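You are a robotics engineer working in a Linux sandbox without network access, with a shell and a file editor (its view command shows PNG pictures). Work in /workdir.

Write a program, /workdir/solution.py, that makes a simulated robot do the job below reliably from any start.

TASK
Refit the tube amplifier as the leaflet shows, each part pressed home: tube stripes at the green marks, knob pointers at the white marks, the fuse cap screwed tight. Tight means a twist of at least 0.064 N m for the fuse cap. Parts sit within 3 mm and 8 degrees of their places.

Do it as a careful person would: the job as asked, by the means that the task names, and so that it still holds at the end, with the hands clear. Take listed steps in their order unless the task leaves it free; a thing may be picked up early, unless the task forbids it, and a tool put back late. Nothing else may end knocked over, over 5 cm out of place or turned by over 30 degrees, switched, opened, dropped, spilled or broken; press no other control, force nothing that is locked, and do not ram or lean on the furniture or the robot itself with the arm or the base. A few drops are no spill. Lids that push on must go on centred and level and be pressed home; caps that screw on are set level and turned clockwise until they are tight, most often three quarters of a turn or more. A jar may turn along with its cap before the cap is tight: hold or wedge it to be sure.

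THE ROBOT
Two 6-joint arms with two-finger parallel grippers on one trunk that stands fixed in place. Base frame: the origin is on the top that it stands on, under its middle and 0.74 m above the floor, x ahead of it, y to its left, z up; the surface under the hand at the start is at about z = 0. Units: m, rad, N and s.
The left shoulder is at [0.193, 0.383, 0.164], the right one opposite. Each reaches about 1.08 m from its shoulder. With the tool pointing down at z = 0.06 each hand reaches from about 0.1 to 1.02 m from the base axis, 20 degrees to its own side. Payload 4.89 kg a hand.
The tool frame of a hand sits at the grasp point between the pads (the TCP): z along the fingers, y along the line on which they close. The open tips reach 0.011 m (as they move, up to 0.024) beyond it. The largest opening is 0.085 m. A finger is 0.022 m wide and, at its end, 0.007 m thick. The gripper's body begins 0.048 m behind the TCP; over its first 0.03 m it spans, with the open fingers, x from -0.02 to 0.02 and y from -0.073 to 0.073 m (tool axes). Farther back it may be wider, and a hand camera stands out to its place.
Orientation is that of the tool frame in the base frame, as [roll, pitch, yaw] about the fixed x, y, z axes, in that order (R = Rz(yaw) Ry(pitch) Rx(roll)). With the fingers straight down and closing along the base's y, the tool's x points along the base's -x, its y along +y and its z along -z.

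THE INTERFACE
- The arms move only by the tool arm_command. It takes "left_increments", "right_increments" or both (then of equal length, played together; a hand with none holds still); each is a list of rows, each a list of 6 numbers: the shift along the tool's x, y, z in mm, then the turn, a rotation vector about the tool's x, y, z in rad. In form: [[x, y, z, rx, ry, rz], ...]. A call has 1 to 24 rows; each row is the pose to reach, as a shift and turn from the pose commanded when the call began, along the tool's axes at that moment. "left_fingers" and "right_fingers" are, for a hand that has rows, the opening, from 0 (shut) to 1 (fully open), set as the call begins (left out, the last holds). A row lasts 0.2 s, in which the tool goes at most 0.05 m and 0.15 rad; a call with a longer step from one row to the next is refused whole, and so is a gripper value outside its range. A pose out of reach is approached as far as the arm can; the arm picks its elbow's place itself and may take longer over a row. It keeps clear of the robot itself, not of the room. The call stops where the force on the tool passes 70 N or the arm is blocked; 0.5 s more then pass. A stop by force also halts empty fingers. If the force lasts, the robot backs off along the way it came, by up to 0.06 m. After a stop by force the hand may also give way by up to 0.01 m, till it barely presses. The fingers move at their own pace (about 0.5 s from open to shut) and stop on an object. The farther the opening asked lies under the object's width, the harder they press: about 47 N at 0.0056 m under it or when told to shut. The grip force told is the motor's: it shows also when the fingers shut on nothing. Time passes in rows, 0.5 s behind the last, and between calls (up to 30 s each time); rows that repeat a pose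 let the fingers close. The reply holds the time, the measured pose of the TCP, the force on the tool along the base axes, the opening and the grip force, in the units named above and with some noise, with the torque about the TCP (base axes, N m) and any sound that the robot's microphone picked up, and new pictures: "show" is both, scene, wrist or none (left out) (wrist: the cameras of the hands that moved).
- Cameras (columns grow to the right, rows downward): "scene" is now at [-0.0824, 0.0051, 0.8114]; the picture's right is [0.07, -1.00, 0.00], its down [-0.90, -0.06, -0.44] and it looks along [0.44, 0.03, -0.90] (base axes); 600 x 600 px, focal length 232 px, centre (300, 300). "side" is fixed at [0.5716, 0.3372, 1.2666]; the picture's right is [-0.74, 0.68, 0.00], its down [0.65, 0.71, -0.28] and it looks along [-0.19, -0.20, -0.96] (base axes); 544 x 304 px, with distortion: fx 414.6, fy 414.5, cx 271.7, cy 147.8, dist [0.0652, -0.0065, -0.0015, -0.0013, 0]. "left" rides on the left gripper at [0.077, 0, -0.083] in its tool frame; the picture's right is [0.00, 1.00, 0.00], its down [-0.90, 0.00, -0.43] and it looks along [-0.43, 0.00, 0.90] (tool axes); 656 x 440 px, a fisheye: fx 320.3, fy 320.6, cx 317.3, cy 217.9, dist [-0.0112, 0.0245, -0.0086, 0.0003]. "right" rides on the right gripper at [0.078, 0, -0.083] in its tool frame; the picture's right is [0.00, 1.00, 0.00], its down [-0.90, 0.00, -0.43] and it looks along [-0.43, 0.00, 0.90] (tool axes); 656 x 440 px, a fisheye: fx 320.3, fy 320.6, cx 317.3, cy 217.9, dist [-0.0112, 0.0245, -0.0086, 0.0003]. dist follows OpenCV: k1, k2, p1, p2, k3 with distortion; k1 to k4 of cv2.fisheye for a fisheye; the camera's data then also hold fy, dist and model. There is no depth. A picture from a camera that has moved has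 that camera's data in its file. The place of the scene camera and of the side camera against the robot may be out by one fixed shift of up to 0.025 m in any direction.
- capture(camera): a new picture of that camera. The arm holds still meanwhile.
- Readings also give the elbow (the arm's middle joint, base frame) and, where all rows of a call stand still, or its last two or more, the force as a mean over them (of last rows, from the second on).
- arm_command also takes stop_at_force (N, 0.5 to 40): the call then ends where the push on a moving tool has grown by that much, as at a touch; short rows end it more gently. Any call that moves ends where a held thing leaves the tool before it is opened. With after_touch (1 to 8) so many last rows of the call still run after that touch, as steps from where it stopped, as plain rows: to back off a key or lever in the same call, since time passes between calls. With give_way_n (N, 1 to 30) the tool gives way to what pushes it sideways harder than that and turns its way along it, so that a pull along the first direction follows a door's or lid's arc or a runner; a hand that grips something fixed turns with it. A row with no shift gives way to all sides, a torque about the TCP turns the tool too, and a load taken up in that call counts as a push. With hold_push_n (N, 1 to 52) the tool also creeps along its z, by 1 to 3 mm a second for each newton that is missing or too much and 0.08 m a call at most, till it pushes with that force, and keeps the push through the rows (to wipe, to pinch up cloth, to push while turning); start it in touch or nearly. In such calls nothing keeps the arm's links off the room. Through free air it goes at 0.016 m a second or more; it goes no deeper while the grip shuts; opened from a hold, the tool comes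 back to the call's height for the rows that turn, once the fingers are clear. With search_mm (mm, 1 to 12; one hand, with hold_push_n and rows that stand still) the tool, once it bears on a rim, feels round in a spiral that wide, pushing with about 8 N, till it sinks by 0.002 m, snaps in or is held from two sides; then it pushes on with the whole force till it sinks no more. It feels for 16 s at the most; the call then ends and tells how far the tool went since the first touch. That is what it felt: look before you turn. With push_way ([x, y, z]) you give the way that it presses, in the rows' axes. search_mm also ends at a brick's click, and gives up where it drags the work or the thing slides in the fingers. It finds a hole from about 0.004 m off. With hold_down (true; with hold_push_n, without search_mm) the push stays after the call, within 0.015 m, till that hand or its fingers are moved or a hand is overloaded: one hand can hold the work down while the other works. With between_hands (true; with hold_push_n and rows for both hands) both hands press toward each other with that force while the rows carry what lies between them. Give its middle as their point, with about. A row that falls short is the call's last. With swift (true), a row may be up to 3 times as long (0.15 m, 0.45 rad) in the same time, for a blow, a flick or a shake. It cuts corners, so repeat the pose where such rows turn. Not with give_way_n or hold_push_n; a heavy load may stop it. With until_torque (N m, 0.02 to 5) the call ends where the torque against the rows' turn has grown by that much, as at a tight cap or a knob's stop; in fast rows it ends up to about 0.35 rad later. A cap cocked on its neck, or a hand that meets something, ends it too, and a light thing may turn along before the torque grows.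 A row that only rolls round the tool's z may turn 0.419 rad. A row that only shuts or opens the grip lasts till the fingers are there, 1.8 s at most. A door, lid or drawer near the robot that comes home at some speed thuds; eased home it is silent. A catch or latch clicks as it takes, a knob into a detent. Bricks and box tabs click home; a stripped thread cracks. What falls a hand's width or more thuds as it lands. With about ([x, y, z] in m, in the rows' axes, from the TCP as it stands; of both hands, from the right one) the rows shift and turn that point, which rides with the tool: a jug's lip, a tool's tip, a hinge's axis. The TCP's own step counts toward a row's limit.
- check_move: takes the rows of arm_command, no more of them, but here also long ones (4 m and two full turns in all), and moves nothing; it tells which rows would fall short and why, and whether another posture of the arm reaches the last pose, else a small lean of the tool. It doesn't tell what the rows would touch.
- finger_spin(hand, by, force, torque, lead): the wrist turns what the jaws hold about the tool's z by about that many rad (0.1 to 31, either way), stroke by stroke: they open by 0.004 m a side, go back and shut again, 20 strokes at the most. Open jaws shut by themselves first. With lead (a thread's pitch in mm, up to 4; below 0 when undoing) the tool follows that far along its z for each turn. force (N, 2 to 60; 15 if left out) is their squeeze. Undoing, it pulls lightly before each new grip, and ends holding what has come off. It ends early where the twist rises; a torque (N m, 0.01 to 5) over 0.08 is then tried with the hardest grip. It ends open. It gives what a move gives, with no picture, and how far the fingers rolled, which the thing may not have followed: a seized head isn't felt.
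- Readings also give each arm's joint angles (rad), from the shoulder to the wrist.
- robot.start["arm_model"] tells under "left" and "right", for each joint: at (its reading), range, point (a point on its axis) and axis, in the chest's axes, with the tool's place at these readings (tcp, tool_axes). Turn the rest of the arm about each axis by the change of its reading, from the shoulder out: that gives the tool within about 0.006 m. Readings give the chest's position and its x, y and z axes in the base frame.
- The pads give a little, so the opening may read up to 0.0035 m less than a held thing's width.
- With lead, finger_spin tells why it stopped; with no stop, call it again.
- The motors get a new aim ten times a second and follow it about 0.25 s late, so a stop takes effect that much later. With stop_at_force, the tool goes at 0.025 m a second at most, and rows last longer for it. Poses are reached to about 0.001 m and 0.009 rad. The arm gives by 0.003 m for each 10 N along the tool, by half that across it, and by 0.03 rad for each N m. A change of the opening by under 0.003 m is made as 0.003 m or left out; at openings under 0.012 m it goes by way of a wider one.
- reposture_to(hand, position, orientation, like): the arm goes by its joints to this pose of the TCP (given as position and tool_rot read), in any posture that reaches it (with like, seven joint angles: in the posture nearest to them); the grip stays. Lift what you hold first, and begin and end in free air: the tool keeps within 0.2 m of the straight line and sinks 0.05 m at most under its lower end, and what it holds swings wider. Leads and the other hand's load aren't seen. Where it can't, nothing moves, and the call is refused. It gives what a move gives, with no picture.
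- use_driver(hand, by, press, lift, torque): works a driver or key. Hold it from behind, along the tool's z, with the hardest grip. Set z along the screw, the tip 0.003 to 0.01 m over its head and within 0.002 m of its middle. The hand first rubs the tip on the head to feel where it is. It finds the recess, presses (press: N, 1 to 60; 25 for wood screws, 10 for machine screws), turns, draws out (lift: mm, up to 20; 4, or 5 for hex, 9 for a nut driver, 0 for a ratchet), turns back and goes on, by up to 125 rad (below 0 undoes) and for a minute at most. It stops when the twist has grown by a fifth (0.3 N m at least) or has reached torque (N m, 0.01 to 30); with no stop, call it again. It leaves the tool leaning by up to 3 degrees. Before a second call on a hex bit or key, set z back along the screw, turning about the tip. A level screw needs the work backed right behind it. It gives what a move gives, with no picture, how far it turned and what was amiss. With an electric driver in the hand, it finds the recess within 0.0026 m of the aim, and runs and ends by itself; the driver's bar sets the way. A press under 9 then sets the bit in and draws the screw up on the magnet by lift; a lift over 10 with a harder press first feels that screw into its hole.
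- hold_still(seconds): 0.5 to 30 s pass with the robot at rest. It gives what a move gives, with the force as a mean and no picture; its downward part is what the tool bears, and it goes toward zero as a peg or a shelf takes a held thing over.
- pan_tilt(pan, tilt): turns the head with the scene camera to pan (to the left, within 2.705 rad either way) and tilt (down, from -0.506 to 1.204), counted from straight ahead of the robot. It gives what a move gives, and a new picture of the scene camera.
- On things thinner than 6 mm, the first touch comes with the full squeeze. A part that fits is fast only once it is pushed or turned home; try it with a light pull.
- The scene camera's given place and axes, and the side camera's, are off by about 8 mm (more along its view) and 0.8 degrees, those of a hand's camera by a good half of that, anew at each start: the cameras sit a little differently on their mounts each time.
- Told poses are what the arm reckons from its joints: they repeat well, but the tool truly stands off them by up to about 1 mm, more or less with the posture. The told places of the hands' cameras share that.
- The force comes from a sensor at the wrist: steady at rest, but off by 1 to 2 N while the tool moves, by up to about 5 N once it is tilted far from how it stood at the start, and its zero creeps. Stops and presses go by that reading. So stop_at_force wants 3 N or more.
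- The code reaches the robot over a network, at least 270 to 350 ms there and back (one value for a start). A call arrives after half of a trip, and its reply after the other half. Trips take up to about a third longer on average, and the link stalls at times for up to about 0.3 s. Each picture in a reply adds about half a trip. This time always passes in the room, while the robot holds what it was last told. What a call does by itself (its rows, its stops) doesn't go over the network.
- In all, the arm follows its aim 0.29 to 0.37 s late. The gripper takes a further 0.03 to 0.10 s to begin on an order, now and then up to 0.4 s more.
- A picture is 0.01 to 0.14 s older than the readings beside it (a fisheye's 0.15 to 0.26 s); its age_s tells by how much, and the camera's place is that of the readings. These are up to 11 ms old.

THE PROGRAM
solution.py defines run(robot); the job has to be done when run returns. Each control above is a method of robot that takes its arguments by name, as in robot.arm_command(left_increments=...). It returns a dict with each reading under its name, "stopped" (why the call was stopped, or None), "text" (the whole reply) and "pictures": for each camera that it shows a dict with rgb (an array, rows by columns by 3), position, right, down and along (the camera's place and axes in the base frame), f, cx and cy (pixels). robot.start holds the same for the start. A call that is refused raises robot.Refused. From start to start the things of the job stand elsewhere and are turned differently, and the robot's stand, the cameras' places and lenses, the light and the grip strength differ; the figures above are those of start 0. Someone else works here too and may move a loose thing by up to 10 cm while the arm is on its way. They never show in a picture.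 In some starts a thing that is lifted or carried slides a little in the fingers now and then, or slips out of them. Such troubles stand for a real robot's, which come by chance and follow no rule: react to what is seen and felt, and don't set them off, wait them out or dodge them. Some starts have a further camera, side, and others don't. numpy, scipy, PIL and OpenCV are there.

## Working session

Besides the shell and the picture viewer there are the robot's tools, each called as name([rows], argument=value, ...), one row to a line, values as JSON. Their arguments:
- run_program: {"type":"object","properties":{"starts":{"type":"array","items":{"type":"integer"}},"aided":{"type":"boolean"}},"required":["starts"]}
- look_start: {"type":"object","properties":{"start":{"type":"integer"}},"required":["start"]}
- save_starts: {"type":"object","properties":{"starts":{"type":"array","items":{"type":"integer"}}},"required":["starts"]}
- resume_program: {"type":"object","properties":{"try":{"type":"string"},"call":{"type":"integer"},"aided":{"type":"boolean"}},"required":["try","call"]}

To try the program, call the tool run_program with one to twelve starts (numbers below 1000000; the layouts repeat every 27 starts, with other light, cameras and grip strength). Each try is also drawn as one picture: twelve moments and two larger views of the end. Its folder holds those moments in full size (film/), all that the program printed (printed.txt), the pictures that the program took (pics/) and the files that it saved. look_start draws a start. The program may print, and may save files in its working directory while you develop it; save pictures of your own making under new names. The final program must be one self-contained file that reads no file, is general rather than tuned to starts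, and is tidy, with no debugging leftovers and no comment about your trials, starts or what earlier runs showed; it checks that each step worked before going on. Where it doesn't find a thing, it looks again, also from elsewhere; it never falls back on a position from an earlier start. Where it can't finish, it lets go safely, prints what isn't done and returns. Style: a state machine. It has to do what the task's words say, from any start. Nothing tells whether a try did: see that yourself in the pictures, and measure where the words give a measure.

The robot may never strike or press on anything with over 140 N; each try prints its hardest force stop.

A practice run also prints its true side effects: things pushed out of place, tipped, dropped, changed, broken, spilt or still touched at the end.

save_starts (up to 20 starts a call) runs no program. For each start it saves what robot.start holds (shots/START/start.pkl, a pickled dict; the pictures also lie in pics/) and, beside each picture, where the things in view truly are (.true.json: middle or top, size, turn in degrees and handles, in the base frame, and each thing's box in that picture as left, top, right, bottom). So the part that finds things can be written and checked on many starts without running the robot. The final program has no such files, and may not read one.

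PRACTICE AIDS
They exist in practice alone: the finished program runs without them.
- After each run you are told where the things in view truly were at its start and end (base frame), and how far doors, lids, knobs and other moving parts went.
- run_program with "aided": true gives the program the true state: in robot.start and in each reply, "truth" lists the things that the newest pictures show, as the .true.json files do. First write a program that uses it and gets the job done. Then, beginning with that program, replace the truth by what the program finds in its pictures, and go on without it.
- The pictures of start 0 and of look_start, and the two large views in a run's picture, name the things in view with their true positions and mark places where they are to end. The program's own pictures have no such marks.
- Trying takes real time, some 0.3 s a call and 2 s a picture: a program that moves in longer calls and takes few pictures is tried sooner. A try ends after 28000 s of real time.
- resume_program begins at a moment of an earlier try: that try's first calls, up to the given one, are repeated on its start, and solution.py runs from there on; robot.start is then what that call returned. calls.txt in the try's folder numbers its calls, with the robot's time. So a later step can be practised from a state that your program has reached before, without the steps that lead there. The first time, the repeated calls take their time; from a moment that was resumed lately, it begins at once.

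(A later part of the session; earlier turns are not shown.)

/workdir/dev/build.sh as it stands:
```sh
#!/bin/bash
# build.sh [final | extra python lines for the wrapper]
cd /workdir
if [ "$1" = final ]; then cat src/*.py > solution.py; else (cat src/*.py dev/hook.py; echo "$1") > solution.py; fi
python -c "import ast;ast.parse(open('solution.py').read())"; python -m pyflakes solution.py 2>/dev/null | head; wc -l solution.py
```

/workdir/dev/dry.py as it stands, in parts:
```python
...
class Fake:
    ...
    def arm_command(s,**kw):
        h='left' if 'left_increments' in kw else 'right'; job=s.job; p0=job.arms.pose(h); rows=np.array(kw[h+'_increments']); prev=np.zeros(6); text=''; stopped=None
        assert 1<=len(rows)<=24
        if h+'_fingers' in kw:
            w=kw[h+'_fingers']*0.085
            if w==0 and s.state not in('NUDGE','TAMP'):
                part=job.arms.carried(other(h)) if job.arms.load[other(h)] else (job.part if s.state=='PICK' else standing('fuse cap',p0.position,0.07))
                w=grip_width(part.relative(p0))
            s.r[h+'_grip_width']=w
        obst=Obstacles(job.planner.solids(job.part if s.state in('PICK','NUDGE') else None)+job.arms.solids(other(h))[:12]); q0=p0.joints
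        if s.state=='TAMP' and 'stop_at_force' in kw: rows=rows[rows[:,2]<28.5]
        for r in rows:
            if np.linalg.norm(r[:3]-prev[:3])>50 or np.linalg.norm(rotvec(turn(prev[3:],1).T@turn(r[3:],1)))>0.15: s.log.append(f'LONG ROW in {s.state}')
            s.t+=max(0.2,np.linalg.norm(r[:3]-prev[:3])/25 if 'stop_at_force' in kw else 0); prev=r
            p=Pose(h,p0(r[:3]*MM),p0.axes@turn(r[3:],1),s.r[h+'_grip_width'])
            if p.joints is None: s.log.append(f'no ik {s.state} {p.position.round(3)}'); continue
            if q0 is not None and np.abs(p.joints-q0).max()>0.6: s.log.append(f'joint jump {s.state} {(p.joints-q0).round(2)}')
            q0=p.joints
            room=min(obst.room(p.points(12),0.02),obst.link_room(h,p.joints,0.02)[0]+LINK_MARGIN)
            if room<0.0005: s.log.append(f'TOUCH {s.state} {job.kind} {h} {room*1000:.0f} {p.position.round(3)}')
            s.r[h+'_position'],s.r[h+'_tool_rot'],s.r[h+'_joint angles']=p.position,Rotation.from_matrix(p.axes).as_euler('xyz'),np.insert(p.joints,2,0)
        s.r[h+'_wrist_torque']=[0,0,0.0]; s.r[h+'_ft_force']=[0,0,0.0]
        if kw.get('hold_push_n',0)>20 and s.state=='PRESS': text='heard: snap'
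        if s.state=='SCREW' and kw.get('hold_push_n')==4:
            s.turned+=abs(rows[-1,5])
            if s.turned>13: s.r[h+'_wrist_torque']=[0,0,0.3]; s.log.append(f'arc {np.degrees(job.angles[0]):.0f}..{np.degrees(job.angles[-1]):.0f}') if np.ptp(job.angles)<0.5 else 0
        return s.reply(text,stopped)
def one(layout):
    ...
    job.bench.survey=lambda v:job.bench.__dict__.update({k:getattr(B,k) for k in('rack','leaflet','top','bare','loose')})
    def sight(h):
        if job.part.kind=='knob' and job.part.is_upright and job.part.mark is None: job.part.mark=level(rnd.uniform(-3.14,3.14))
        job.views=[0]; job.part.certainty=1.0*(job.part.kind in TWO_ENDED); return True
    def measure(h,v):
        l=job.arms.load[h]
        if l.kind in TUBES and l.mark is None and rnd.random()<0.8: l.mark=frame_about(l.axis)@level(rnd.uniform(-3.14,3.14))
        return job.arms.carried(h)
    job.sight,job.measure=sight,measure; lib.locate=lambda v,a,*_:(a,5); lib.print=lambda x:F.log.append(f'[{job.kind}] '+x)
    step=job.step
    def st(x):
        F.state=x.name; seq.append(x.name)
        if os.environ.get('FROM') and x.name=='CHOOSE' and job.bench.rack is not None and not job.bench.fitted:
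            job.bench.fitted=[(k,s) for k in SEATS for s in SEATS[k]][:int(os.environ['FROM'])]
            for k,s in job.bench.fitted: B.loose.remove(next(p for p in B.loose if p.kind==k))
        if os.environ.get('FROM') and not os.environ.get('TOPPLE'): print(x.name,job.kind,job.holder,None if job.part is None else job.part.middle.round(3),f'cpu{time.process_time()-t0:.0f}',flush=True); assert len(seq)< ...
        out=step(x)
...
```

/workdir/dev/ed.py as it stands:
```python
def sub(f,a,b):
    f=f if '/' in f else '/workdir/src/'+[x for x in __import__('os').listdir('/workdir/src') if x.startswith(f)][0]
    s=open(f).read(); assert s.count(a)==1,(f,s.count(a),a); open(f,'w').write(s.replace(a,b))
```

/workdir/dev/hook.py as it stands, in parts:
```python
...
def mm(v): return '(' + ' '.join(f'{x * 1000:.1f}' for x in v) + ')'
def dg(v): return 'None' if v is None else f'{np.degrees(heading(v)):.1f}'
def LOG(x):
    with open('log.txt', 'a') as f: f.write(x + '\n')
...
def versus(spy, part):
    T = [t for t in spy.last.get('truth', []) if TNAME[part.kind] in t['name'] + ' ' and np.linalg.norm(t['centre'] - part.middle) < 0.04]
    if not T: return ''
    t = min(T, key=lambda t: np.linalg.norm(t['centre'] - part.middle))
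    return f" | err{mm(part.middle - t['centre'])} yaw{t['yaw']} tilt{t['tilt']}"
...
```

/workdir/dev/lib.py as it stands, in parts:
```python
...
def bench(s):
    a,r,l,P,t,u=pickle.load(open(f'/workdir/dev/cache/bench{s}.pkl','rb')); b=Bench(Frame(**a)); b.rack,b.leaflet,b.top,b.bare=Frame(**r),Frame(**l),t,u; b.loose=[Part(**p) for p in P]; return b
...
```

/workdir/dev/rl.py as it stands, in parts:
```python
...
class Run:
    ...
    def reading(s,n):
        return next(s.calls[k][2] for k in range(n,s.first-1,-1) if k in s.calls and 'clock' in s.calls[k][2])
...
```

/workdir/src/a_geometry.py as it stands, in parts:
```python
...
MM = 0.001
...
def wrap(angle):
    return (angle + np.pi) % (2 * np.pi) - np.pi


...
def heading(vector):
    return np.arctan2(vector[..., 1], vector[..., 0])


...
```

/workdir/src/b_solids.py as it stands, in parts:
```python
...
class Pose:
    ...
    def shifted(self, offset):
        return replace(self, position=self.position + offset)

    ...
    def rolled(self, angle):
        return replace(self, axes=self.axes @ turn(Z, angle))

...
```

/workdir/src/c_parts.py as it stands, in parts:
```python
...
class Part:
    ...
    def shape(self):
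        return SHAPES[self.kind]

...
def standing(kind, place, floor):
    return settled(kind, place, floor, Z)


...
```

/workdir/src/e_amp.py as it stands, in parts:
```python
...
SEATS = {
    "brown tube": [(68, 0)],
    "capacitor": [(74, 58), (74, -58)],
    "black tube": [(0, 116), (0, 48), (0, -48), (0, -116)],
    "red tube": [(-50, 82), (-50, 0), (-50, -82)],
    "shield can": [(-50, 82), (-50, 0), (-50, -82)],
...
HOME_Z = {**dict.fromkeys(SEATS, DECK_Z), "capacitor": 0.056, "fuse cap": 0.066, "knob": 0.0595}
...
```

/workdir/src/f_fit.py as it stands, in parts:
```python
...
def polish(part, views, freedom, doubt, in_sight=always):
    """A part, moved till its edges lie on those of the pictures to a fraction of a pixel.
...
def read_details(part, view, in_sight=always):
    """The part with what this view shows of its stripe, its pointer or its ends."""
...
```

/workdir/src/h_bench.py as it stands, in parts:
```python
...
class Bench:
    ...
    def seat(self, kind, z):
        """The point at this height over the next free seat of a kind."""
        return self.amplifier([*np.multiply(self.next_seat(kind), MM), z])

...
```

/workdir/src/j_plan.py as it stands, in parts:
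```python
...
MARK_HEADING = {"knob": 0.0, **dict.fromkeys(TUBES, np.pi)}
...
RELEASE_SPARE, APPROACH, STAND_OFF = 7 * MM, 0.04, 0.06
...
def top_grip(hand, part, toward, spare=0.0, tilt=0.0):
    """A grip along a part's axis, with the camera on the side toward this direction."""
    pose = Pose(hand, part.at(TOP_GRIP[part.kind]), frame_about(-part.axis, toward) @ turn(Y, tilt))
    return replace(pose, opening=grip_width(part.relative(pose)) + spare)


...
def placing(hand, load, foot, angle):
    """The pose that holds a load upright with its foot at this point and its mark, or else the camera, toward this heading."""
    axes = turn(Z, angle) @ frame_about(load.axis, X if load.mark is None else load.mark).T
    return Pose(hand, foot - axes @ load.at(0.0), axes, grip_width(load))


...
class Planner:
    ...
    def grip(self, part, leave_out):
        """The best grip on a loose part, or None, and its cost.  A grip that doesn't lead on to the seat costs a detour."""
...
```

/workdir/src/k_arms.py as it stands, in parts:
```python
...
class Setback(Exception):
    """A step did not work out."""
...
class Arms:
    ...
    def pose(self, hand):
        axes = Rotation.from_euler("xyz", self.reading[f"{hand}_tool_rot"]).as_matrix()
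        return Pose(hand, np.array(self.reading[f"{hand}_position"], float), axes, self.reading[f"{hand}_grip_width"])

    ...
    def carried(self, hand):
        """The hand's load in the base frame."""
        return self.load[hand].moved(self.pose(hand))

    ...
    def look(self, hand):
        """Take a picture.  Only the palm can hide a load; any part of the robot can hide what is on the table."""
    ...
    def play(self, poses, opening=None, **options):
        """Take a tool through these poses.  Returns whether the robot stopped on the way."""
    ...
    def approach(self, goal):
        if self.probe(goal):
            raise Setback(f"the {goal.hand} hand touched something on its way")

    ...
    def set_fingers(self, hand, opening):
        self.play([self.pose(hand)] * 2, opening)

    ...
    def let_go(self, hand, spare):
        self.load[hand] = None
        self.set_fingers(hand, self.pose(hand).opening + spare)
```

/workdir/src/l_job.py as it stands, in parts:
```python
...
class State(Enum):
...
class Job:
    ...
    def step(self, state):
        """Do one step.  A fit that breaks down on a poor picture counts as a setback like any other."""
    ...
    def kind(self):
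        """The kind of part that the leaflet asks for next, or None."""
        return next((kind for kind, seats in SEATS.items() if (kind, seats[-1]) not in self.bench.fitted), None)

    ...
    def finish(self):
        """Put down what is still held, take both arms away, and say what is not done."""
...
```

View /workdir/v/a.png

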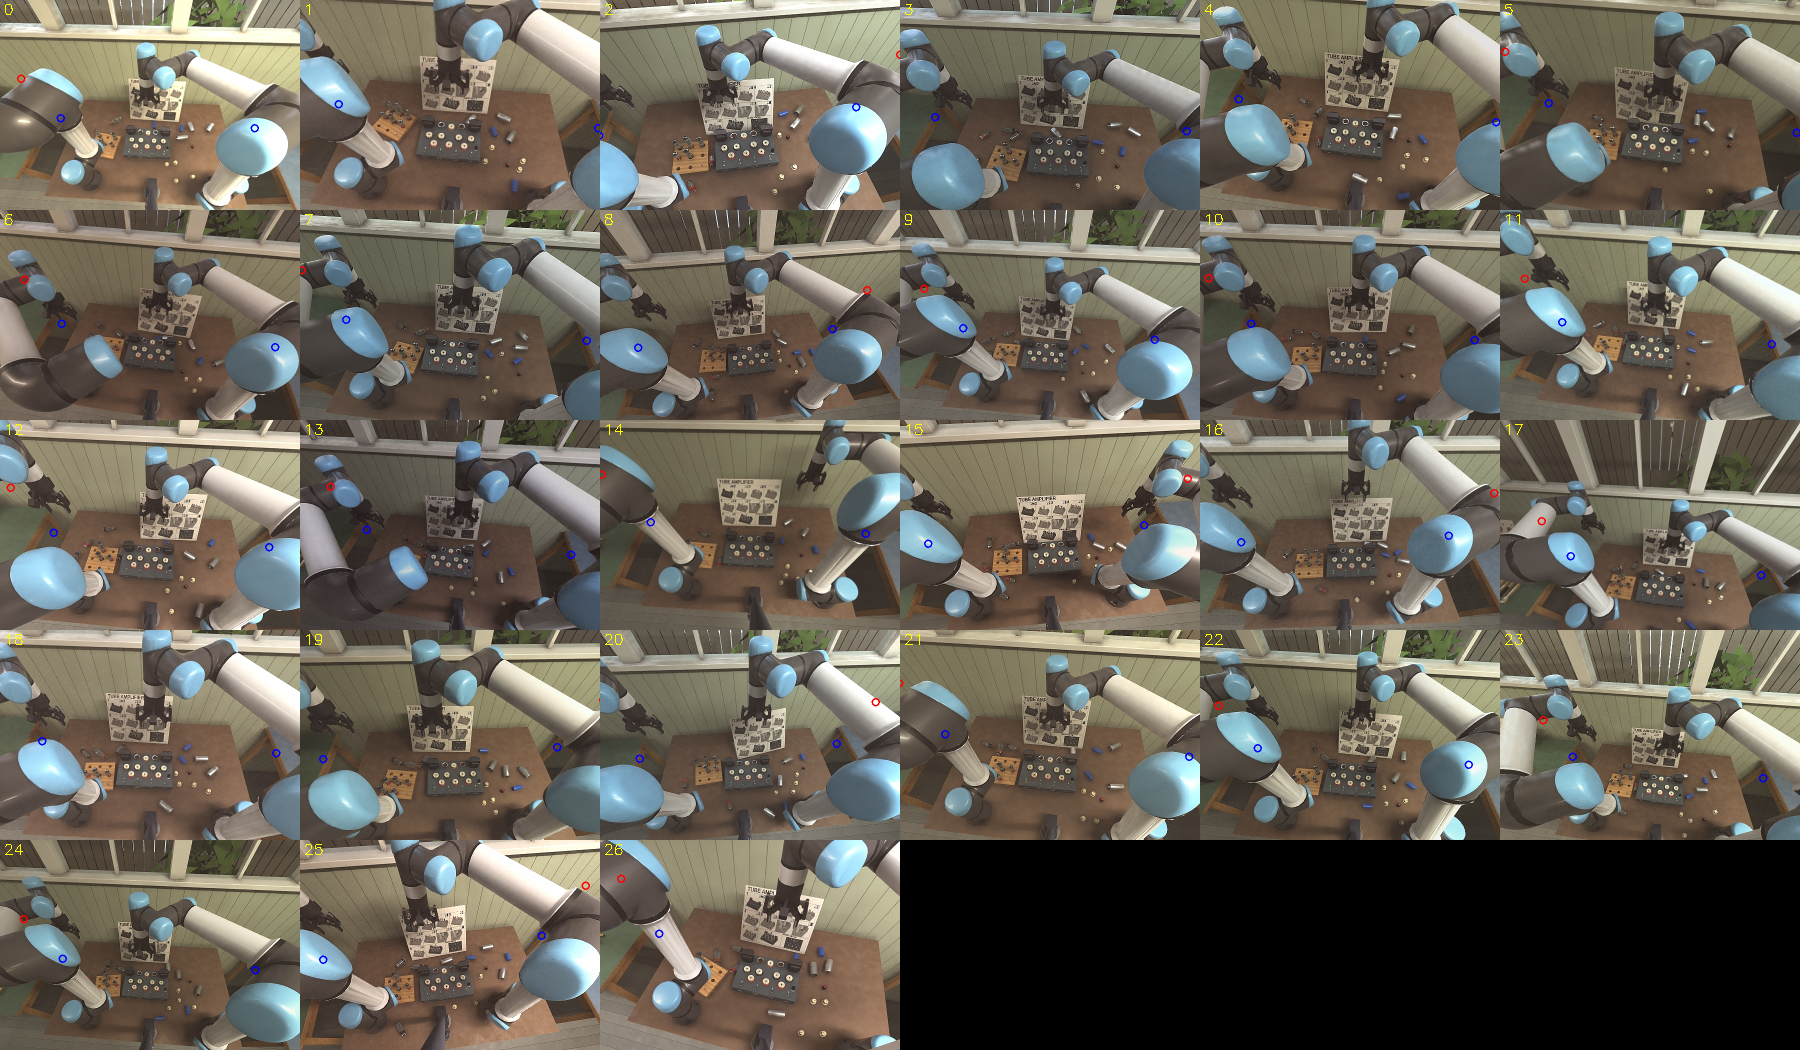

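```bash
cd /workdir/dev; python - <<'E'
from ed import sub
sub('l','''    def note_fitted(self, hand):
''','''    def skew(self, hand):
        """How far the mark of the part in the seat is turned from its place, or 0 if no mark is to be seen."""
        if self.kind not in MARK_HEADING:
            return 0.0
        view = self.arms.look(hand)
        part = polish(self.bench.seated(self.kind), [view], upright, np.array([MM, MM]) / 2)
        mark = read_details(part, view).mark
        return 0.0 if mark is None else wrap(heading(mark) - self.bench.amplifier.angle - MARK_HEADING[self.kind])

    def note_fitted(self, hand):
''')
sub('h','''    def missing(self, kind):
''','''    def seated(self, kind):
        """A part that is home in the next free seat of its kind."""
        return standing(kind, self.seat(kind, 0.0), HOME_Z[kind])

    def missing(self, kind):
''')
E
cat > x_skew.py <<'E'
def SCRIPT(job, spy):
    old = dict(SEATS); SEATS.clear(); SEATS.update({'brown tube': old['brown tube'], 'knob': old['knob'], **old})
    arms, placing0, fitted0, wrong = job.arms, job.placing, job.note_fitted, [0.15, -0.13, 0.0]
    def placing_(z):
        return placing(job.holder, arms.load[job.holder], job.bench.seat(job.kind, z), job.angles[0] + wrong[len(job.bench.fitted)] * (job.stalls == 0))
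    def show(hand, tag):
        s = job.skew(hand); LOG(f'   #{spy.n} {tag} skew {np.degrees(s):.1f}' + versus(spy, job.bench.seated(job.kind))); return s
    def read(hand, tag): LOG(f"   {tag} {mm(arms.pose(hand).position)} h{dg(arms.pose(hand).axes[:, 0])} F{arms.reading[hand + '_ft_force']} T{arms.reading[hand + '_wrist_torque']} {arms.reading['stopped']} {[x for x in arms.reading['text'].split(chr(10)) if 'heard' in x]}")
    def fitted_(hand):
        part = job.bench.seated(job.kind); width = 2 * part.shape.radius
        if arms.pose(hand).opening < 0.005: arms.set_fingers(hand, width + RELEASE_SPARE)
        s = show(hand, 'seated')
        arms.approach(top_grip(hand, part, arms.pose(hand).axes[:, 0])); arms.grip(hand, part); read(hand, 'gripped')
        if len(job.bench.fitted) < 2:
            start = arms.pose(hand)
            for share in (0.25, 0.5, 0.75, 1.0):
                arms.play([start.rolled(share * s)] * 2); read(hand, f'roll {share}')
            arms.let_go(hand, RELEASE_SPARE); show(hand, 'turned'); arms.grip(hand, part)
        if len(job.bench.fitted) != 1 and not pulled.get(len(job.bench.fitted)):
            pulled[len(job.bench.fitted)] = 1; start = arms.pose(hand)
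            for k in range(1, 12):
                arms.play([start.shifted(2.5 * MM * k * Z)] * 2); read(hand, f'pull {k}')
            arms.look(hand); LOG('   pulled' + versus(spy, arms.carried(hand))); job.stalls = 1
            raise Setback('pulled out')
        arms.let_go(hand, RELEASE_SPARE); show(hand, 'last'); fitted0(hand)
    pulled = {}
    job.placing, job.note_fitted = placing_, fitted_
    state = State.CHOOSE
    while state is not State.FINISH and len(job.bench.fitted) < 3 and job.steps < 70: job.steps += 1; state = job.step(state)
    job.finish()
E
./build.sh "$(cat x_skew.py)"; grep -n "HOME_Z\|RELEASE_Z\|MOUTH_Z" ../src/e_amp.py
```

```text
2590 solution.py
17:MOUTH_Z = {**dict.fromkeys(SEATS, SOCKET_Z), "capacitor": CLAMP_Z, "fuse": HOLDER_Z, "fuse cap": HOLDER_Z, "knob": SHAFT_Z}
18:HOME_Z = {**dict.fromkeys(SEATS, DECK_Z), "capacitor": 0.056, "fuse cap": 0.066, "knob": 0.0595}
19:RELEASE_Z = {**HOME_Z, "fuse": 0.066}
```

```bash
cd /workdir/dev; export OMP_NUM_THREADS=1 OPENBLAS_NUM_THREADS=1; sed -i 's/job.sight,job.measure=sight,measure;/job.sight,job.measure,job.skew=sight,measure,lambda h:0.0;/' dry.py; sed -i "s/if room<0.0005:/if p.joints[0]<job.planner.pan_limit(h)-0.01 and p.joints[0]<p0.joints[0]: s.log.append(f'PAN {s.state} {h} {p.joints[0]:.1f}')\n            if room<0.0005:/" dry.py; nohup nice python dry.py 10 14 18 24 26 0 19 13 4 22 17 1 2 3 5 6 7 8 9 11 12 15 16 20 21 23 25 > dry_out.txt 2>&1 &
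```

```text
(no output)
```

run_program(starts=[78,53,37], aided=true)

```text
start 78: the program ran to its end; ended at 519 s after 223 calls; force stops 0; side effects: none; picture: runs/025_start78/film.png
truly, at the start (base frame, m): cartridge fuse middle [0.269, 0.275, 0.02], turned -81.0 degrees; brown based tube middle [0.389, 0.361, 0.065], turned -61.0 degrees; blue capacitor middle [0.173, -0.265, 0.015], turned -173.0 degrees; blue capacitor middle [0.1, -0.07, 0.015], turned 101.0 degrees; black based tube middle [0.538, 0.399, 0.015], turned 92.0 degrees; black based tube middle [0.497, 0.283, 0.015], turned -29.0 degrees; black based tube middle [0.324, 0.35, 0.055], turned -46.0 degrees; black based tube middle [0.249, 0.406, 0.055], turned -96.0 degrees; red based tube middle [0.398, 0.527, 0.014], turned 119.0 degrees; shield can middle [0.536, -0.123, 0.019], turned -178.0 degrees; red based tube middle [0.334, 0.285, 0.042], turned -116.0 degrees; shield can middle [0.336, -0.361, 0.019], turned -26.0 degrees; red based tube middle [0.259, 0.34, 0.042], turned -73.0 degrees; shield can middle [0.466, -0.21, 0.019], turned 4.0 degrees; pointer knob middle [0.182, -0.133, 0.01], turned 54.0 degrees; pointer knob middle [0.248, -0.209, 0.01], turned -129.0 degrees
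truly, at the end (base frame, m): cartridge fuse middle [0.269, 0.275, 0.02], turned -81.0 degrees; brown based tube middle [0.422, 0.05, 0.116], turned -90.0 degrees; blue capacitor middle [0.173, -0.265, 0.015], turned -173.0 degrees; blue capacitor middle [0.1, -0.07, 0.015], turned 101.0 degrees; black based tube middle [0.538, 0.399, 0.015], turned 92.0 degrees; black based tube middle [0.497, 0.283, 0.015], turned -29.0 degrees; black based tube middle [0.324, 0.35, 0.055], turned -46.0 degrees; black based tube middle [0.249, 0.406, 0.055], turned -96.0 degrees; red based tube middle [0.398, 0.527, 0.014], turned 119.0 degrees; shield can middle [0.536, -0.123, 0.019], turned -178.0 degrees; red based tube middle [0.334, 0.285, 0.042], turned -116.0 degrees; shield can middle [0.336, -0.361, 0.019], turned -26.0 degrees; red based tube middle [0.259, 0.34, 0.042], turned -73.0 degrees; shield can middle [0.466, -0.21, 0.019], turned 4.0 degrees; pointer knob middle [0.182, -0.133, 0.01], turned 54.0 degrees; pointer knob middle [0.256, 0.091, 0.069], turned -90.0 degrees

start 53: the program ran to its end; ended at 957 s after 389 calls; force stops 0; side effects: none; picture: runs/025_start53/film.png
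truly, at the start (base frame, m): cartridge fuse middle [0.199, 0.363, 0.02], turned -109.0 degrees; brown based tube middle [0.423, 0.372, 0.021], turned -63.0 degrees; blue capacitor middle [0.529, -0.087, 0.015], turned -9.0 degrees; blue capacitor middle [0.618, -0.236, 0.015], turned -170.0 degrees; black based tube middle [0.366, 0.445, 0.055], turned -139.0 degrees; black based tube middle [0.512, 0.268, 0.015], turned 165.0 degrees; black based tube middle [0.282, 0.404, 0.055], turned -74.0 degrees; black based tube middle [0.241, 0.488, 0.055], turned -124.0 degrees; red based tube middle [0.304, 0.466, 0.042], turned -84.0 degrees; shield can middle [0.162, -0.038, 0.019], turned 95.0 degrees; red based tube middle [0.371, 0.245, 0.014], turned 54.0 degrees; shield can middle [0.477, -0.201, 0.019], turned 6.0 degrees; red based tube middle [0.22, 0.425, 0.042], turned -101.0 degrees; shield can middle [0.517, -0.285, 0.019], turned 174.0 degrees; pointer knob middle [0.293, -0.282, 0.01], turned -145.0 degrees; pointer knob middle [0.099, -0.176, 0.01], turned 21.0 degrees
truly, at the end (base frame, m): cartridge fuse middle [0.199, 0.363, 0.02], turned -109.0 degrees; brown based tube middle [0.422, 0.05, 0.116], turned -91.0 degrees; blue capacitor middle [0.529, -0.087, 0.015], turned -9.0 degrees; blue capacitor middle [0.618, -0.236, 0.015], turned -170.0 degrees; black based tube middle [0.366, 0.445, 0.055], turned -139.0 degrees; black based tube middle [0.512, 0.268, 0.015], turned 165.0 degrees; black based tube middle [0.282, 0.404, 0.055], turned -74.0 degrees; black based tube middle [0.241, 0.488, 0.055], turned -124.0 degrees; red based tube middle [0.304, 0.466, 0.042], turned -84.0 degrees; shield can middle [0.162, -0.038, 0.019], turned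 95.0 degrees; red based tube middle [0.371, 0.245, 0.014], turned 54.0 degrees; shield can middle [0.477, -0.201, 0.019], turned 6.0 degrees; red based tube middle [0.22, 0.425, 0.042], turned -101.0 degrees; shield can middle [0.517, -0.285, 0.019], turned 174.0 degrees; pointer knob middle [0.185, 0.098, 0.01], turned -90.0 degrees; pointer knob middle [0.256, 0.091, 0.069], turned -89.0 degrees

start 37: the program ran to its end; ended at 565 s after 256 calls; force stops 0; side effects: none; picture: runs/025_start37/film.png
truly, at the start (base frame, m): cartridge fuse middle [0.264, 0.272, 0.02], turned -81.0 degrees; brown based tube middle [0.526, 0.335, 0.02], turned -22.0 degrees; blue capacitor middle [0.523, -0.036, 0.015], turned -180.0 degrees; blue capacitor middle [0.123, -0.265, 0.015], turned -55.0 degrees; black based tube middle [0.544, 0.473, 0.015], turned -7.0 degrees; black based tube middle [0.394, 0.292, 0.055], turned -69.0 degrees; black based tube middle [0.319, 0.347, 0.055], turned -46.0 degrees; black based tube middle [0.244, 0.403, 0.055], turned -96.0 degrees; red based tube middle [0.475, 0.535, 0.014], turned -7.0 degrees; shield can middle [0.432, -0.237, 0.019], turned -62.0 degrees; red based tube middle [0.329, 0.282, 0.042], turned -116.0 degrees; shield can middle [0.635, -0.378, 0.019], turned -23.0 degrees; red based tube middle [0.254, 0.338, 0.042], turned -73.0 degrees; shield can middle [0.491, -0.342, 0.019], turned 79.0 degrees; pointer knob middle [0.282, -0.163, 0.01], turned -47.0 degrees; pointer knob middle [0.175, -0.147, 0.01], turned 174.0 degrees
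truly, at the end (base frame, m): brown based tube middle [0.422, 0.05, 0.116], turned -92.0 degrees; blue capacitor middle [0.523, -0.036, 0.015], turned -180.0 degrees; blue capacitor middle [0.123, -0.265, 0.015], turned -55.0 degrees; black based tube middle [0.544, 0.473, 0.015], turned -7.0 degrees; black based tube middle [0.394, 0.292, 0.055], turned -69.0 degrees; black based tube middle [0.319, 0.347, 0.055], turned -46.0 degrees; black based tube middle [0.244, 0.403, 0.055], turned -96.0 degrees; red based tube middle [0.475, 0.535, 0.014], turned -7.0 degrees; shield can middle [0.432, -0.237, 0.019], turned -62.0 degrees; red based tube middle [0.329, 0.282, 0.042], turned -116.0 degrees; shield can middle [0.635, -0.378, 0.019], turned -23.0 degrees; red based tube middle [0.254, 0.338, 0.042], turned -73.0 degrees; shield can middle [0.491, -0.342, 0.019], turned 79.0 degrees; pointer knob middle [0.282, -0.163, 0.01], turned -47.0 degrees; pointer knob middle [0.256, 0.091, 0.069], turned -90.0 degrees; pointer knob middle [0.27, -0.355, 0.01], turned 73.0 degrees
```

```bash
cd /workdir; cat dev/dry_out.txt | cut -c1-330; grep -c leant runs/025_*/log.txt; for s in 78 37; do echo == $s; grep -v "sight\|locate\|CHOOSE\|INSPECT\|PICK\|ASSESS\|ALIGN\|PASS_OVER" runs/025_start$s/log.txt | cut -c1-190 | head -90; done
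```

```text
14 cpu49 t1580 n671 {'PASS_OVER': 9, 'NUDGE': 1} ['TOUCH SURVEY brown tube right -1 [ 0.653 -0.281  0.29 ]'] 
10 cpu56 t1572 n676 {'PASS_OVER': 12} [] 
18 cpu43 t1512 n651 {'PASS_OVER': 10} [] 
24 cpu40 t1474 n645 {'PASS_OVER': 10} [] 
0 cpu71 t1351 n607 {'PASS_OVER': 6} [] 
26 cpu88 t1499 n647 {'PASS_OVER': 8, 'NUDGE': 1} ['TOUCH RELEASE red tube left -0 [0.304 0.05  0.124]'] 
19 cpu64 t1584 n687 {'PASS_OVER': 13, 'SET_DOWN': 3} [] 
13 cpu75 t1620 n691 {'PASS_OVER': 11, 'NUDGE': 1, 'SET_DOWN': 1} [] 
4 cpu44 t1694 n707 {'PASS_OVER': 11, 'NUDGE': 1, 'SET_DOWN': 1} [] 
17 cpu27 t1523 n663 {'PASS_OVER': 11, 'SET_DOWN': 1} [] 
22 cpu57 t1564 n671 {'PASS_OVER': 10} [] 
1 cpu37 t1465 n641 {'PASS_OVER': 9} [] 
2 cpu39 t1519 n655 {'PASS_OVER': 9, 'NUDGE': 1, 'SET_DOWN': 1} [] 
3 cpu29 t1514 n649 {'PASS_OVER': 9} [] 
5 cpu48 t1540 n669 {'PASS_OVER': 12} [] 
6 cpu37 t1746 n734 {'PASS_OVER': 14, 'SET_DOWN': 2} [] 
7 cpu44 t1536 n662 {'PASS_OVER': 10} [] 
8 cpu57 t1638 n698 {'PASS_OVER': 13} [] 
9 cpu41 t1667 n698 {'PASS_OVER': 11, 'SET_DOWN': 2} [] 
12 cpu59 t1695 n705 {'PASS_OVER': 12, 'NUDGE': 1, 'SET_DOWN': 3, 'RECOVER': 1} ['[shield can] Setback: the left arm fell short of [ 0.025 -0.265  0.087].'] 
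11 cpu86 t1730 n727 {'PASS_OVER': 15, 'SET_DOWN': 1} [] 
15 cpu49 t1733 n738 {'PASS_OVER': 17, 'SET_DOWN': 2} [] 
16 cpu85 t1660 n699 {'PASS_OVER': 13, 'SET_DOWN': 1} [] 
20 cpu83 t1558 n661 {'PASS_OVER': 8, 'SET_DOWN': 1} [] 
21 cpu49 t1583 n669 {'PASS_OVER': 10} [] 
25 cpu46 t1684 n706 {'PASS_OVER': 13, 'SET_DOWN': 1, 'RECOVER': 2} ['[black tube] Setback: the right arm fell short of [-0.008  0.261  0.095].', '[black tube] Setback: the right arm fell short of [-0.012  0.254  0.066].'] 
23 cpu58 t1536 n657 {'PASS_OVER': 9, 'NUDGE': 1} [] 
runs/025_start37/log.txt:0
runs/025_start53/log.txt:0
runs/025_start78/log.txt:0
== 78
#0 t0 cpu1 SURVEY brown tube 0
   missing [] mem481 now140
   #66 measure l foot(0.5 0.2 84.3) d(1.0 0.2 -0.2) ax(-10.6 0.7 -999.9) s0.37 mark[ 1.    0.06 -0.01] world-151.6 | err(-0.4 0.3 -0.6) yaw-61.0 tilt0
   #71 measure l foot(0.1 0.2 84.3) d(-0.3 -0.0 -0.0) ax(-7.3 0.9 -1000.0) s0.37 mark[ 1.    0.06 -0.01] world-171.5 | err(-0.3 0.2 0.0) yaw-81.0 tilt1
#71 t179 cpu35 ENTER brown tube 0
   #73 l {'stop_at_force': 5} (421.9 49.9 142.8) F[0.3, 0.0, 0.5] Tz0.0 w43.3 ['touch']
   depth 12.6
#73 t185 cpu35 PRESS brown tube 0
   #74 l {'hold_push_n': 25} (421.7 49.8 141.5) F[-4.8, 4.5, 21.4] Tz-0.03 w43.3 ['heard: snap']
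   depth 13.9
#74 t187 cpu35 RELEASE brown tube 0
   #76 seated skew 9.5 | err(0.1 0.4 -0.5) yaw-81.0 tilt0
   gripped (422.6 50.4 132.0) h-167.8 F[-0.1, 0.2, 0.7] T[-0.07, -0.04, 0.0] None []
   roll 0.25 (422.6 50.4 132.0) h-167.9 F[-0.3, -0.6, 0.9] T[-0.03, -0.02, 1.04] None []
   roll 0.5 (423.0 50.4 131.9) h-172.5 F[1.6, -0.4, 0.5] T[-0.15, 0.04, 1.34] None []
   roll 0.75 (422.3 50.3 131.9) h-175.1 F[1.8, -1.0, 0.2] T[0.02, 0.02, 1.19] None []
   roll 1.0 (422.5 50.3 131.9) h-177.2 F[0.8, -0.3, -0.3] T[-0.07, 0.03, 1.1] None []
   #84 turned skew 10.0 | err(0.1 0.4 -0.5) yaw-81.0 tilt0
   pull 1 (422.2 50.0 132.4) h-179.2 F[1.2, 0.8, -5.4] T[-0.17, 0.05, -0.02] None []
   pull 2 (422.2 50.1 132.4) h-179.2 F[3.7, -1.0, -18.0] T[-0.2, -0.03, -0.04] None []
   #88 l {} (422.6 49.8 146.9) F[0.3, 0.2, -0.8] Tz-0.01 w43.3 ['heard: pop']
   pull 3 (422.6 49.8 146.9) h-179.2 F[0.3, 0.2, -0.8] T[-0.02, 0.02, -0.01] None ['heard: pop']
   pull 4 (422.1 50.4 142.4) h-179.2 F[1.2, -0.5, -0.3] T[-0.12, 0.0, 0.0] None []
   pull 5 (422.2 50.4 145.2) h-179.2 F[0.7, 1.2, -1.4] T[-0.19, 0.07, -0.02] None []
   pull 6 (422.2 49.4 147.2) h-179.2 F[0.1, 0.9, -0.6] T[-0.14, 0.01, -0.04] None []
   pull 7 (422.1 50.5 149.8) h-179.2 F[0.7, -0.3, -0.5] T[0.03, 0.09, -0.04] None []
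   pull 8 (422.1 49.4 152.5) h-179.2 F[0.2, 0.0, -0.7] T[-0.01, 0.0, -0.04] None []
   pull 9 (422.2 50.6 154.4) h-179.2 F[-0.9, -0.1, 0.0] T[0.0, -0.13, -0.03] None []
   pull 10 (422.3 49.4 157.7) h-179.2 F[-0.5, 0.5, -1.0] T[-0.08, -0.07, -0.02] None []
   pull 11 (421.9 50.4 160.4) h-179.2 F[0.5, 0.5, -0.7] T[-0.08, 0.05, -0.03] None []
   pulled | err(-0.2 0.4 -0.5) yaw-80.0 tilt0
!! Setback: pulled out.
#97 t221 cpu35 RECOVER brown tube 0
   #99 measure l foot(0.8 -0.2 75.1) d(0.4 -0.2 -0.3) ax(-13.1 4.8 -999.9) s0.00 mark[ 0.99 -0.14 -0.01] world-170.9 | err(-0.2 0.7 -0.5) yaw-80.0 tilt0
   #104 measure l foot(0.9 0.2 75.0) d(0.1 0.4 -0.1) ax(-13.3 1.7 -999.9) s0.00 mark[ 0.99 -0.16 -0.01] world-178.6 | err(0.5 0.1 -0.8) yaw-89.0 tilt0
#104 t231 cpu36 ENTER brown tube 0
   #106 l {'stop_at_force': 5} (421.8 49.8 133.5) F[0.2, 0.4, 0.5] Tz0.0 w42.9 ['touch']
   depth 12.6
#106 t238 cpu36 PRESS brown tube 0
   #107 l {'hold_push_n': 25} (422.4 50.0 132.2) F[-6.8, 5.3, 22.1] Tz-0.02 w42.9 ['heard: snap']
   depth 13.9
#107 t239 cpu36 RELEASE brown tube 0
   #109 seated skew 0.2 | err(-0.0 0.5 -0.5) yaw-90.0 tilt0
   gripped (422.3 50.1 132.2) h170.6 F[-0.1, 0.5, 2.6] T[-0.04, 0.06, -0.01] None []
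   roll 0.25 (422.3 50.1 132.2) h170.6 F[-0.2, 0.6, 2.7] T[-0.05, 0.06, -0.02] None []
   roll 0.5 (422.3 50.1 132.2) h170.6 F[0.2, 0.4, 2.7] T[-0.02, 0.09, -0.03] None []
   roll 0.75 (422.3 50.1 132.2) h170.5 F[0.0, 0.4, 2.5] T[-0.05, 0.08, 0.23] None []
   roll 1.0 (422.3 50.1 132.2) h170.5 F[-0.7, 0.8, 2.4] T[-0.09, -0.03, 0.23] None []
   #117 turned skew 0.6 | err(-0.0 0.5 -0.5) yaw-90.0 tilt0
   #120 last skew 0.6 | err(-0.0 0.5 -0.5) yaw-90.0 tilt0
!! A brown tube is fitted.
   #130 measure r foot(0.3 0.1 30.2) d(0.3 0.1 -0.1) ax(-3.6 1.0 -1000.0) s0.49 mark[-1.   -0.01  0.  ] world-145.0
   #136 measure r foot(0.3 0.1 30.1) d(0.0 0.0 -0.1) ax(-4.6 3.6 -1000.0) s0.49 mark[-1. -0.  0.] world-7.1
#136 t328 cpu68 ENTER knob 1
   #138 r {'stop_at_force': 5} (257.8 174.5 101.3) F[-0.3, -0.2, 1.3] Tz0.05 w22.0 ['touch']
   depth 1.9
#138 t334 cpu68 PRESS knob 1
   #139 r {'hold_push_n': 14} (257.1 174.2 94.4) F[-2.4, -0.9, 0.1] Tz0.03 w22.0 []
   #140 r {'hold_push_n': 24} (256.8 174.2 90.3) F[-7.0, -6.7, 21.4] Tz0.04 w22.0 []
   depth 12.9
#140 t337 cpu68 TAMP knob 1
   #144 r {'stop_at_force': 4} (257.1 175.2 103.4) F[0.2, 0.3, 1.4] Tz0.03 w0.0 ['touch']
   #145 r {'hold_push_n': 38} (257.3 175.5 102.0) F[-4.6, -6.0, 32.3] Tz0.03 w0.0 ['heard: snap']
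   #148 seated skew -7.3
   gripped (256.6 174.1 89.8) h172.5 F[-0.4, -0.4, 1.3] T[-0.05, -0.03, 0.05] None []
   roll 0.25 (256.6 174.1 89.8) h173.8 F[-0.4, -0.2, 0.2] T[-0.02, -0.08, -0.41] None []
   roll 0.5 (256.7 174.1 89.8) h176.0 F[0.0, 0.7, 0.3] T[-0.07, -0.04, -0.55] None []
   roll 0.75 (256.8 174.2 89.8) h177.6 F[-0.2, 0.6, 0.3] T[-0.03, -0.01, -0.64] None []
   roll 1.0 (256.9 174.2 89.8) h179.8 F[-0.2, 0.5, 0.1] T[-0.01, -0.05, -0.62] None []
   #156 turned skew -7.1
   #159 last skew -6.8
!! A knob is fitted.
   #168 measure r foot(-0.4 0.4 30.5) d(-0.0 0.4 0.1) ax(3.4 0.8 -1000.0) s0.57 mark[-1.   -0.02 -0.  ] world-39.2 | err(0.4 -0.7 -0.8) yaw-129.0 tilt0
   #173 measure r foot(0.2 0.4 30.4) d(0.6 0.1 -0.1) ax(2.4 0.5 -1000.0) s0.57 mark[-1.   -0.02 -0.  ] world0.5 | err(-0.1 0.9 -0.7) yaw-89.0 tilt0
#173 t424 cpu99 ENTER knob 2
   #175 r {'stop_at_force': 5} (257.2 91.2 90.6) F[-0.4, 0.0, 1.3] Tz0.05 w22.0 ['touch']
   depth 13.0
#175 t430 cpu99 PRESS knob 2
   #176 r {'hold_push_n': 24} (257.2 91.2 90.4) F[-3.7, -5.2, 22.8] Tz0.05 w22.0 []
   depth 13.2
#176 t432 cpu99 TAMP knob 2
   #180 r {'stop_at_force': 4} (256.6 91.9 103.4) F[-0.3, 0.3, 1.0] Tz0.05 w0.0 ['touch']
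   #181 r {'hold_push_n': 38} (256.6 92.0 102.0) F[-5.9, -9.0, 35.0] Tz0.04 w0.0 ['heard: snap']
   #184 seated skew -1.0 | err(0.6 0.6 0.0) yaw-90.0 tilt0
   gripped (256.3 90.9 89.4) h-179.5 F[-0.2, 0.4, 0.3] T[-0.08, -0.03, 0.02] None []
   pull 1 (256.3 90.9 89.4) h-179.5 F[0.3, 1.0, -6.0] T[-0.03, -0.04, 0.02] None []
   pull 2 (256.3 90.9 89.4) h-179.6 F[2.3, 4.0, -18.7] T[0.05, -0.04, -0.02] None []
   #189 r {} (256.6 91.4 104.4) F[-0.1, 0.3, -0.4] Tz0.03 w22.0 ['heard: pop']
   pull 3 (256.6 91.4 104.4) h-179.5 F[-0.1, 0.3, -0.4] T[-0.06, -0.04, 0.03] None ['heard: pop']
   pull 4 (256.3 91.1 99.4) h-179.5 F[-0.2, 0.3, -0.2] T[-0.05, -0.01, 0.04] None []
== 37
#0 t0 cpu1 SURVEY brown tube 0
   missing [] mem488 now140
   #74 measure l foot(24.7 -0.2 10.8) d(0.2 -0.2 -0.1) ax(-996.3 -0.4 -85.4) s0.49 | err(-0.1 0.2 0.2) yaw70.0 tilt46
   #81 measure r foot(0.4 0.0 84.9) d(0.4 0.0 0.2) ax(-7.9 -0.4 -1000.0) s0.49 | err(-0.0 -0.3 0.2) yaw70.0 tilt46
   #87 measure r foot(0.8 -0.2 84.7) d(0.3 -0.2 -0.2) ax(-10.0 0.6 -1000.0) s0.49 | err(-0.2 0.2 -0.3) yaw-110.0 tilt45
   #95 measure l foot(24.4 0.1 7.2) d(0.2 0.1 0.5) ax(-1000.0 -0.0 -0.1) s0.49 | err(-0.1 -0.1 -0.1) yaw-110.0 tilt45
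   #101 measure r foot(0.2 0.2 84.2) d(0.5 0.2 0.4) ax(-7.8 -2.5 -1000.0) s0.49 mark[ 1.   -0.1  -0.01] world169.9 | err(-0.2 0.2 -0.4) yaw-110.0 tilt45
   #107 measure r foot(0.3 0.2 84.4) d(0.1 -0.0 0.2) ax(-9.9 -2.5 -999.9) s0.49 mark[ 0.99 -0.11 -0.01] world-170.7 | err(-0.3 -0.0 -0.8) yaw-81.0 tilt0
#107 t258 cpu35 ENTER brown tube 0
   #109 r {'stop_at_force': 5} (421.3 49.9 143.2) F[0.4, 0.3, 1.0] Tz0.01 w43.7 ['touch']
   depth 12.3
#109 t264 cpu35 PRESS brown tube 0
   #110 r {'hold_push_n': 25} (421.6 50.1 141.8) F[-5.6, -4.6, 22.7] Tz0.01 w43.7 ['heard: snap']
   depth 13.7
#110 t266 cpu35 RELEASE brown tube 0
   #112 seated skew 9.2 | err(0.1 -0.0 -0.5) yaw-82.0 tilt0
   gripped (422.8 50.0 132.3) h-177.8 F[-0.8, -1.0, 3.2] T[0.08, -0.03, 0.01] None []
   roll 0.25 (422.8 50.0 132.3) h-177.9 F[-0.2, -1.7, 2.8] T[0.1, -0.02, 1.09] None []
   roll 0.5 (423.0 50.0 132.2) h177.0 F[0.9, -1.9, 2.7] T[0.09, 0.06, 0.95] None []
   roll 0.75 (422.5 50.0 132.2) h175.5 F[2.3, -0.7, 2.7] T[0.08, 0.04, 0.95] None []
   roll 1.0 (422.7 50.0 132.1) h173.4 F[1.4, -1.4, 3.2] T[0.25, -0.01, 1.19] None []
   #120 turned skew 10.1 | err(0.1 -0.0 -0.5) yaw-82.0 tilt0
   pull 1 (422.4 50.0 132.1) h171.5 F[0.9, -0.2, -5.5] T[0.14, 0.0, 0.01] None []
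   pull 2 (422.4 49.9 132.2) h171.5 F[3.0, 1.5, -18.0] T[0.23, -0.06, 0.02] None []
   #124 r {} (422.6 50.0 146.7) F[-0.2, -0.4, -0.9] Tz0.0 w42.5 ['heard: pop']
   pull 3 (422.6 50.0 146.7) h171.0 F[-0.2, -0.4, -0.9] T[0.09, -0.05, 0.0] None ['heard: pop']
   pull 4 (422.5 50.0 142.1) h171.5 F[0.1, -0.6, -0.8] T[0.1, 0.02, 0.01] None []
   pull 5 (422.5 50.1 143.9) h171.5 F[0.0, 0.1, -1.0] T[0.0, 0.01, 0.01] None []
   pull 6 (422.5 49.9 147.9) h171.5 F[-0.3, -0.3, -1.4] T[0.04, -0.04, 0.0] None []
   pull 7 (422.4 50.0 149.7) h171.0 F[0.4, -0.7, -1.3] T[0.11, 0.05, 0.0] None []
   pull 8 (422.4 49.8 151.5) h171.5 F[0.1, -0.4, -1.4] T[0.07, 0.02, 0.0] None []
   pull 9 (422.3 50.0 155.1) h171.5 F[-0.2, -0.1, -1.2] T[0.02, -0.02, -0.01] None []
   pull 10 (422.3 50.0 156.8) h171.5 F[-0.4, -0.4, -1.4] T[0.07, -0.06, 0.0] None []
   pull 11 (422.7 49.9 159.6) h171.0 F[0.1, -0.5, -1.0] T[0.07, 0.01, 0.0] None []
   pulled | err(0.3 -0.0 -1.0) yaw-82.0 tilt1
!! Setback: pulled out.
#133 t295 cpu35 RECOVER brown tube 0
   #135 measure r foot(-0.1 -0.3 74.7) d(0.5 -0.3 -0.4) ax(0.2 4.9 -1000.0) s0.00 mark[ 0.95 -0.3  -0.  ] world-171.6 | err(0.3 -0.1 -0.0) yaw-82.0 tilt1
   #140 measure r foot(0.1 -0.0 74.7) d(0.2 0.3 -0.0) ax(-1.0 1.7 -1000.0) s0.00 mark[ 0.95 -0.31 -0.  ] world-179.2 | err(0.5 0.8 -0.0) yaw-91.0 tilt0
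#140 t304 cpu36 ENTER brown tube 0
   #142 r {'stop_at_force': 5} (422.4 50.1 133.3) F[-0.1, -0.1, 0.5] Tz0.0 w42.5 ['touch']
   depth 12.5
#142 t310 cpu36 PRESS brown tube 0
   #143 r {'hold_push_n': 25} (422.2 50.0 132.1) F[-4.4, -5.9, 21.9] Tz-0.01 w42.5 ['heard: snap']
   depth 13.7
#143 t312 cpu36 RELEASE brown tube 0
   #145 seated skew 0.8 | err(0.5 0.1 -0.5) yaw-92.0 tilt0
   gripped (422.5 49.9 131.3) h161.9 F[-0.3, -0.3, -0.4] T[0.03, -0.05, 0.03] None []
   roll 0.25 (422.5 49.9 131.3) h161.9 F[-0.5, -0.7, -0.6] T[0.09, -0.08, 0.02] None []
   roll 0.5 (422.5 50.0 131.3) h161.9 F[-0.1, -3.9, -0.1] T[0.1, -0.08, 0.32] None []
   roll 0.75 (422.5 49.9 131.3) h161.9 F[0.1, -0.3, -0.4] T[-0.17, -0.06, 0.52] None []
   roll 1.0 (422.5 49.9 131.3) h161.9 F[0.4, -0.2, -0.2] T[-0.2, -0.07, 1.15] None []
   #153 turned skew 1.0 | err(0.5 0.1 -0.5) yaw-92.0 tilt0
   #156 last skew 1.4 | err(0.5 0.1 -0.5) yaw-92.0 tilt0
!! A brown tube is fitted.
   #165 measure r foot(-1.1 0.0 29.9) d(-0.6 0.0 0.3) ax(3.7 0.7 -1000.0) s0.49 mark[-1.    0.02 -0.  ] world-86.8
   #170 measure r foot(-0.5 -0.3 29.9) d(0.6 -0.3 -0.0) ax(3.1 -0.3 -1000.0) s0.49 mark[-1.    0.02 -0.  ] world-7.3
#170 t387 cpu69 ENTER knob 1
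   #172 r {'stop_at_force': 5} (255.6 174.0 90.0) F[0.6, -1.2, 0.6] Tz0.02 w22.1 ['touch']
   depth 13.0
#172 t393 cpu69 PRESS knob 1
   #173 r {'hold_push_n': 24} (255.8 174.2 89.8) F[-3.0, -7.6, 25.5] Tz0.01 w22.1 []
   depth 13.2
#173 t394 cpu69 TAMP knob 1
   #177 r {'stop_at_force': 4} (257.0 174.3 103.3) F[0.3, -0.4, 0.4] Tz0.01 w0.0 ['touch']
   #178 r {'hold_push_n': 38} (257.3 174.6 101.8) F[-3.8, -9.2, 33.1] Tz0.01 w0.0 ['heard: snap']
   #181 seated skew -6.5
   gripped (256.3 173.9 90.0) h171.5 F[-0.1, -2.5, 0.5] T[0.08, 0.04, 0.03] None []
   roll 0.25 (256.3 173.9 90.0) h172.5 F[-0.2, -0.7, 0.2] T[0.08, 0.01, -0.32] None []
   roll 0.5 (256.4 173.9 90.0) h174.4 F[0.1, 0.3, 0.0] T[-0.03, 0.01, -0.46] None []
   roll 0.75 (256.5 173.9 90.0) h176.0 F[0.6, 0.1, -0.3] T[0.04, 0.04, -0.6] None []
   roll 1.0 (256.6 174.0 90.0) h178.0 F[0.7, 0.1, -0.3] T[0.08, 0.07, -0.7] None []
   #189 turned skew -6.8
   #192 last skew -7.2
!! A knob is fitted.
   #201 measure r foot(0.5 -0.0 29.6) d(0.1 -0.0 -0.3) ax(-1.5 2.9 -1000.0) s0.55 mark[-1.   -0.01  0.  ] world-96.3 | err(-0.1 0.5 0.4) yaw174.0 tilt0
   #206 measure r foot(0.6 0.0 29.5) d(0.1 0.0 -0.1) ax(-1.1 4.8 -1000.0) s0.55 mark[-1.   -0.01  0.  ] world-0.0 | err(-0.1 -0.3 0.2) yaw-90.0 tilt0
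#206 t478 cpu99 ENTER knob 2
   #208 r {'stop_at_force': 5} (257.0 91.1 90.0) F[0.2, -0.1, 0.3] Tz0.01 w22.1 ['touch']
   depth 12.6
#208 t484 cpu99 PRESS knob 2
   #209 r {'hold_push_n': 24} (257.0 91.1 89.7) F[-4.2, -2.9, 23.9] Tz0.02 w22.1 []
   depth 12.9
#209 t486 cpu99 TAMP knob 2
   #213 r {'stop_at_force': 4} (257.3 91.5 103.3) F[0.1, -0.3, 0.1] Tz0.01 w0.0 ['touch']
   #214 r {'hold_push_n': 38} (256.9 91.2 102.0) F[-5.6, -5.4, 34.0] Tz0.02 w0.0 ['heard: snap']
   #217 seated skew -0.6 | err(0.7 0.0 0.0) yaw-90.0 tilt0
   gripped (256.6 91.2 89.5) h-179.6 F[0.4, 0.0, 0.7] T[0.03, 0.06, 0.01] None []
   pull 1 (256.6 91.2 89.5) h-179.6 F[0.6, 0.5, -5.7] T[0.05, 0.0, 0.01] None []
   pull 2 (256.6 91.2 89.5) h-179.6 F[2.7, 3.6, -18.9] T[0.1, -0.04, 0.01] None []
```

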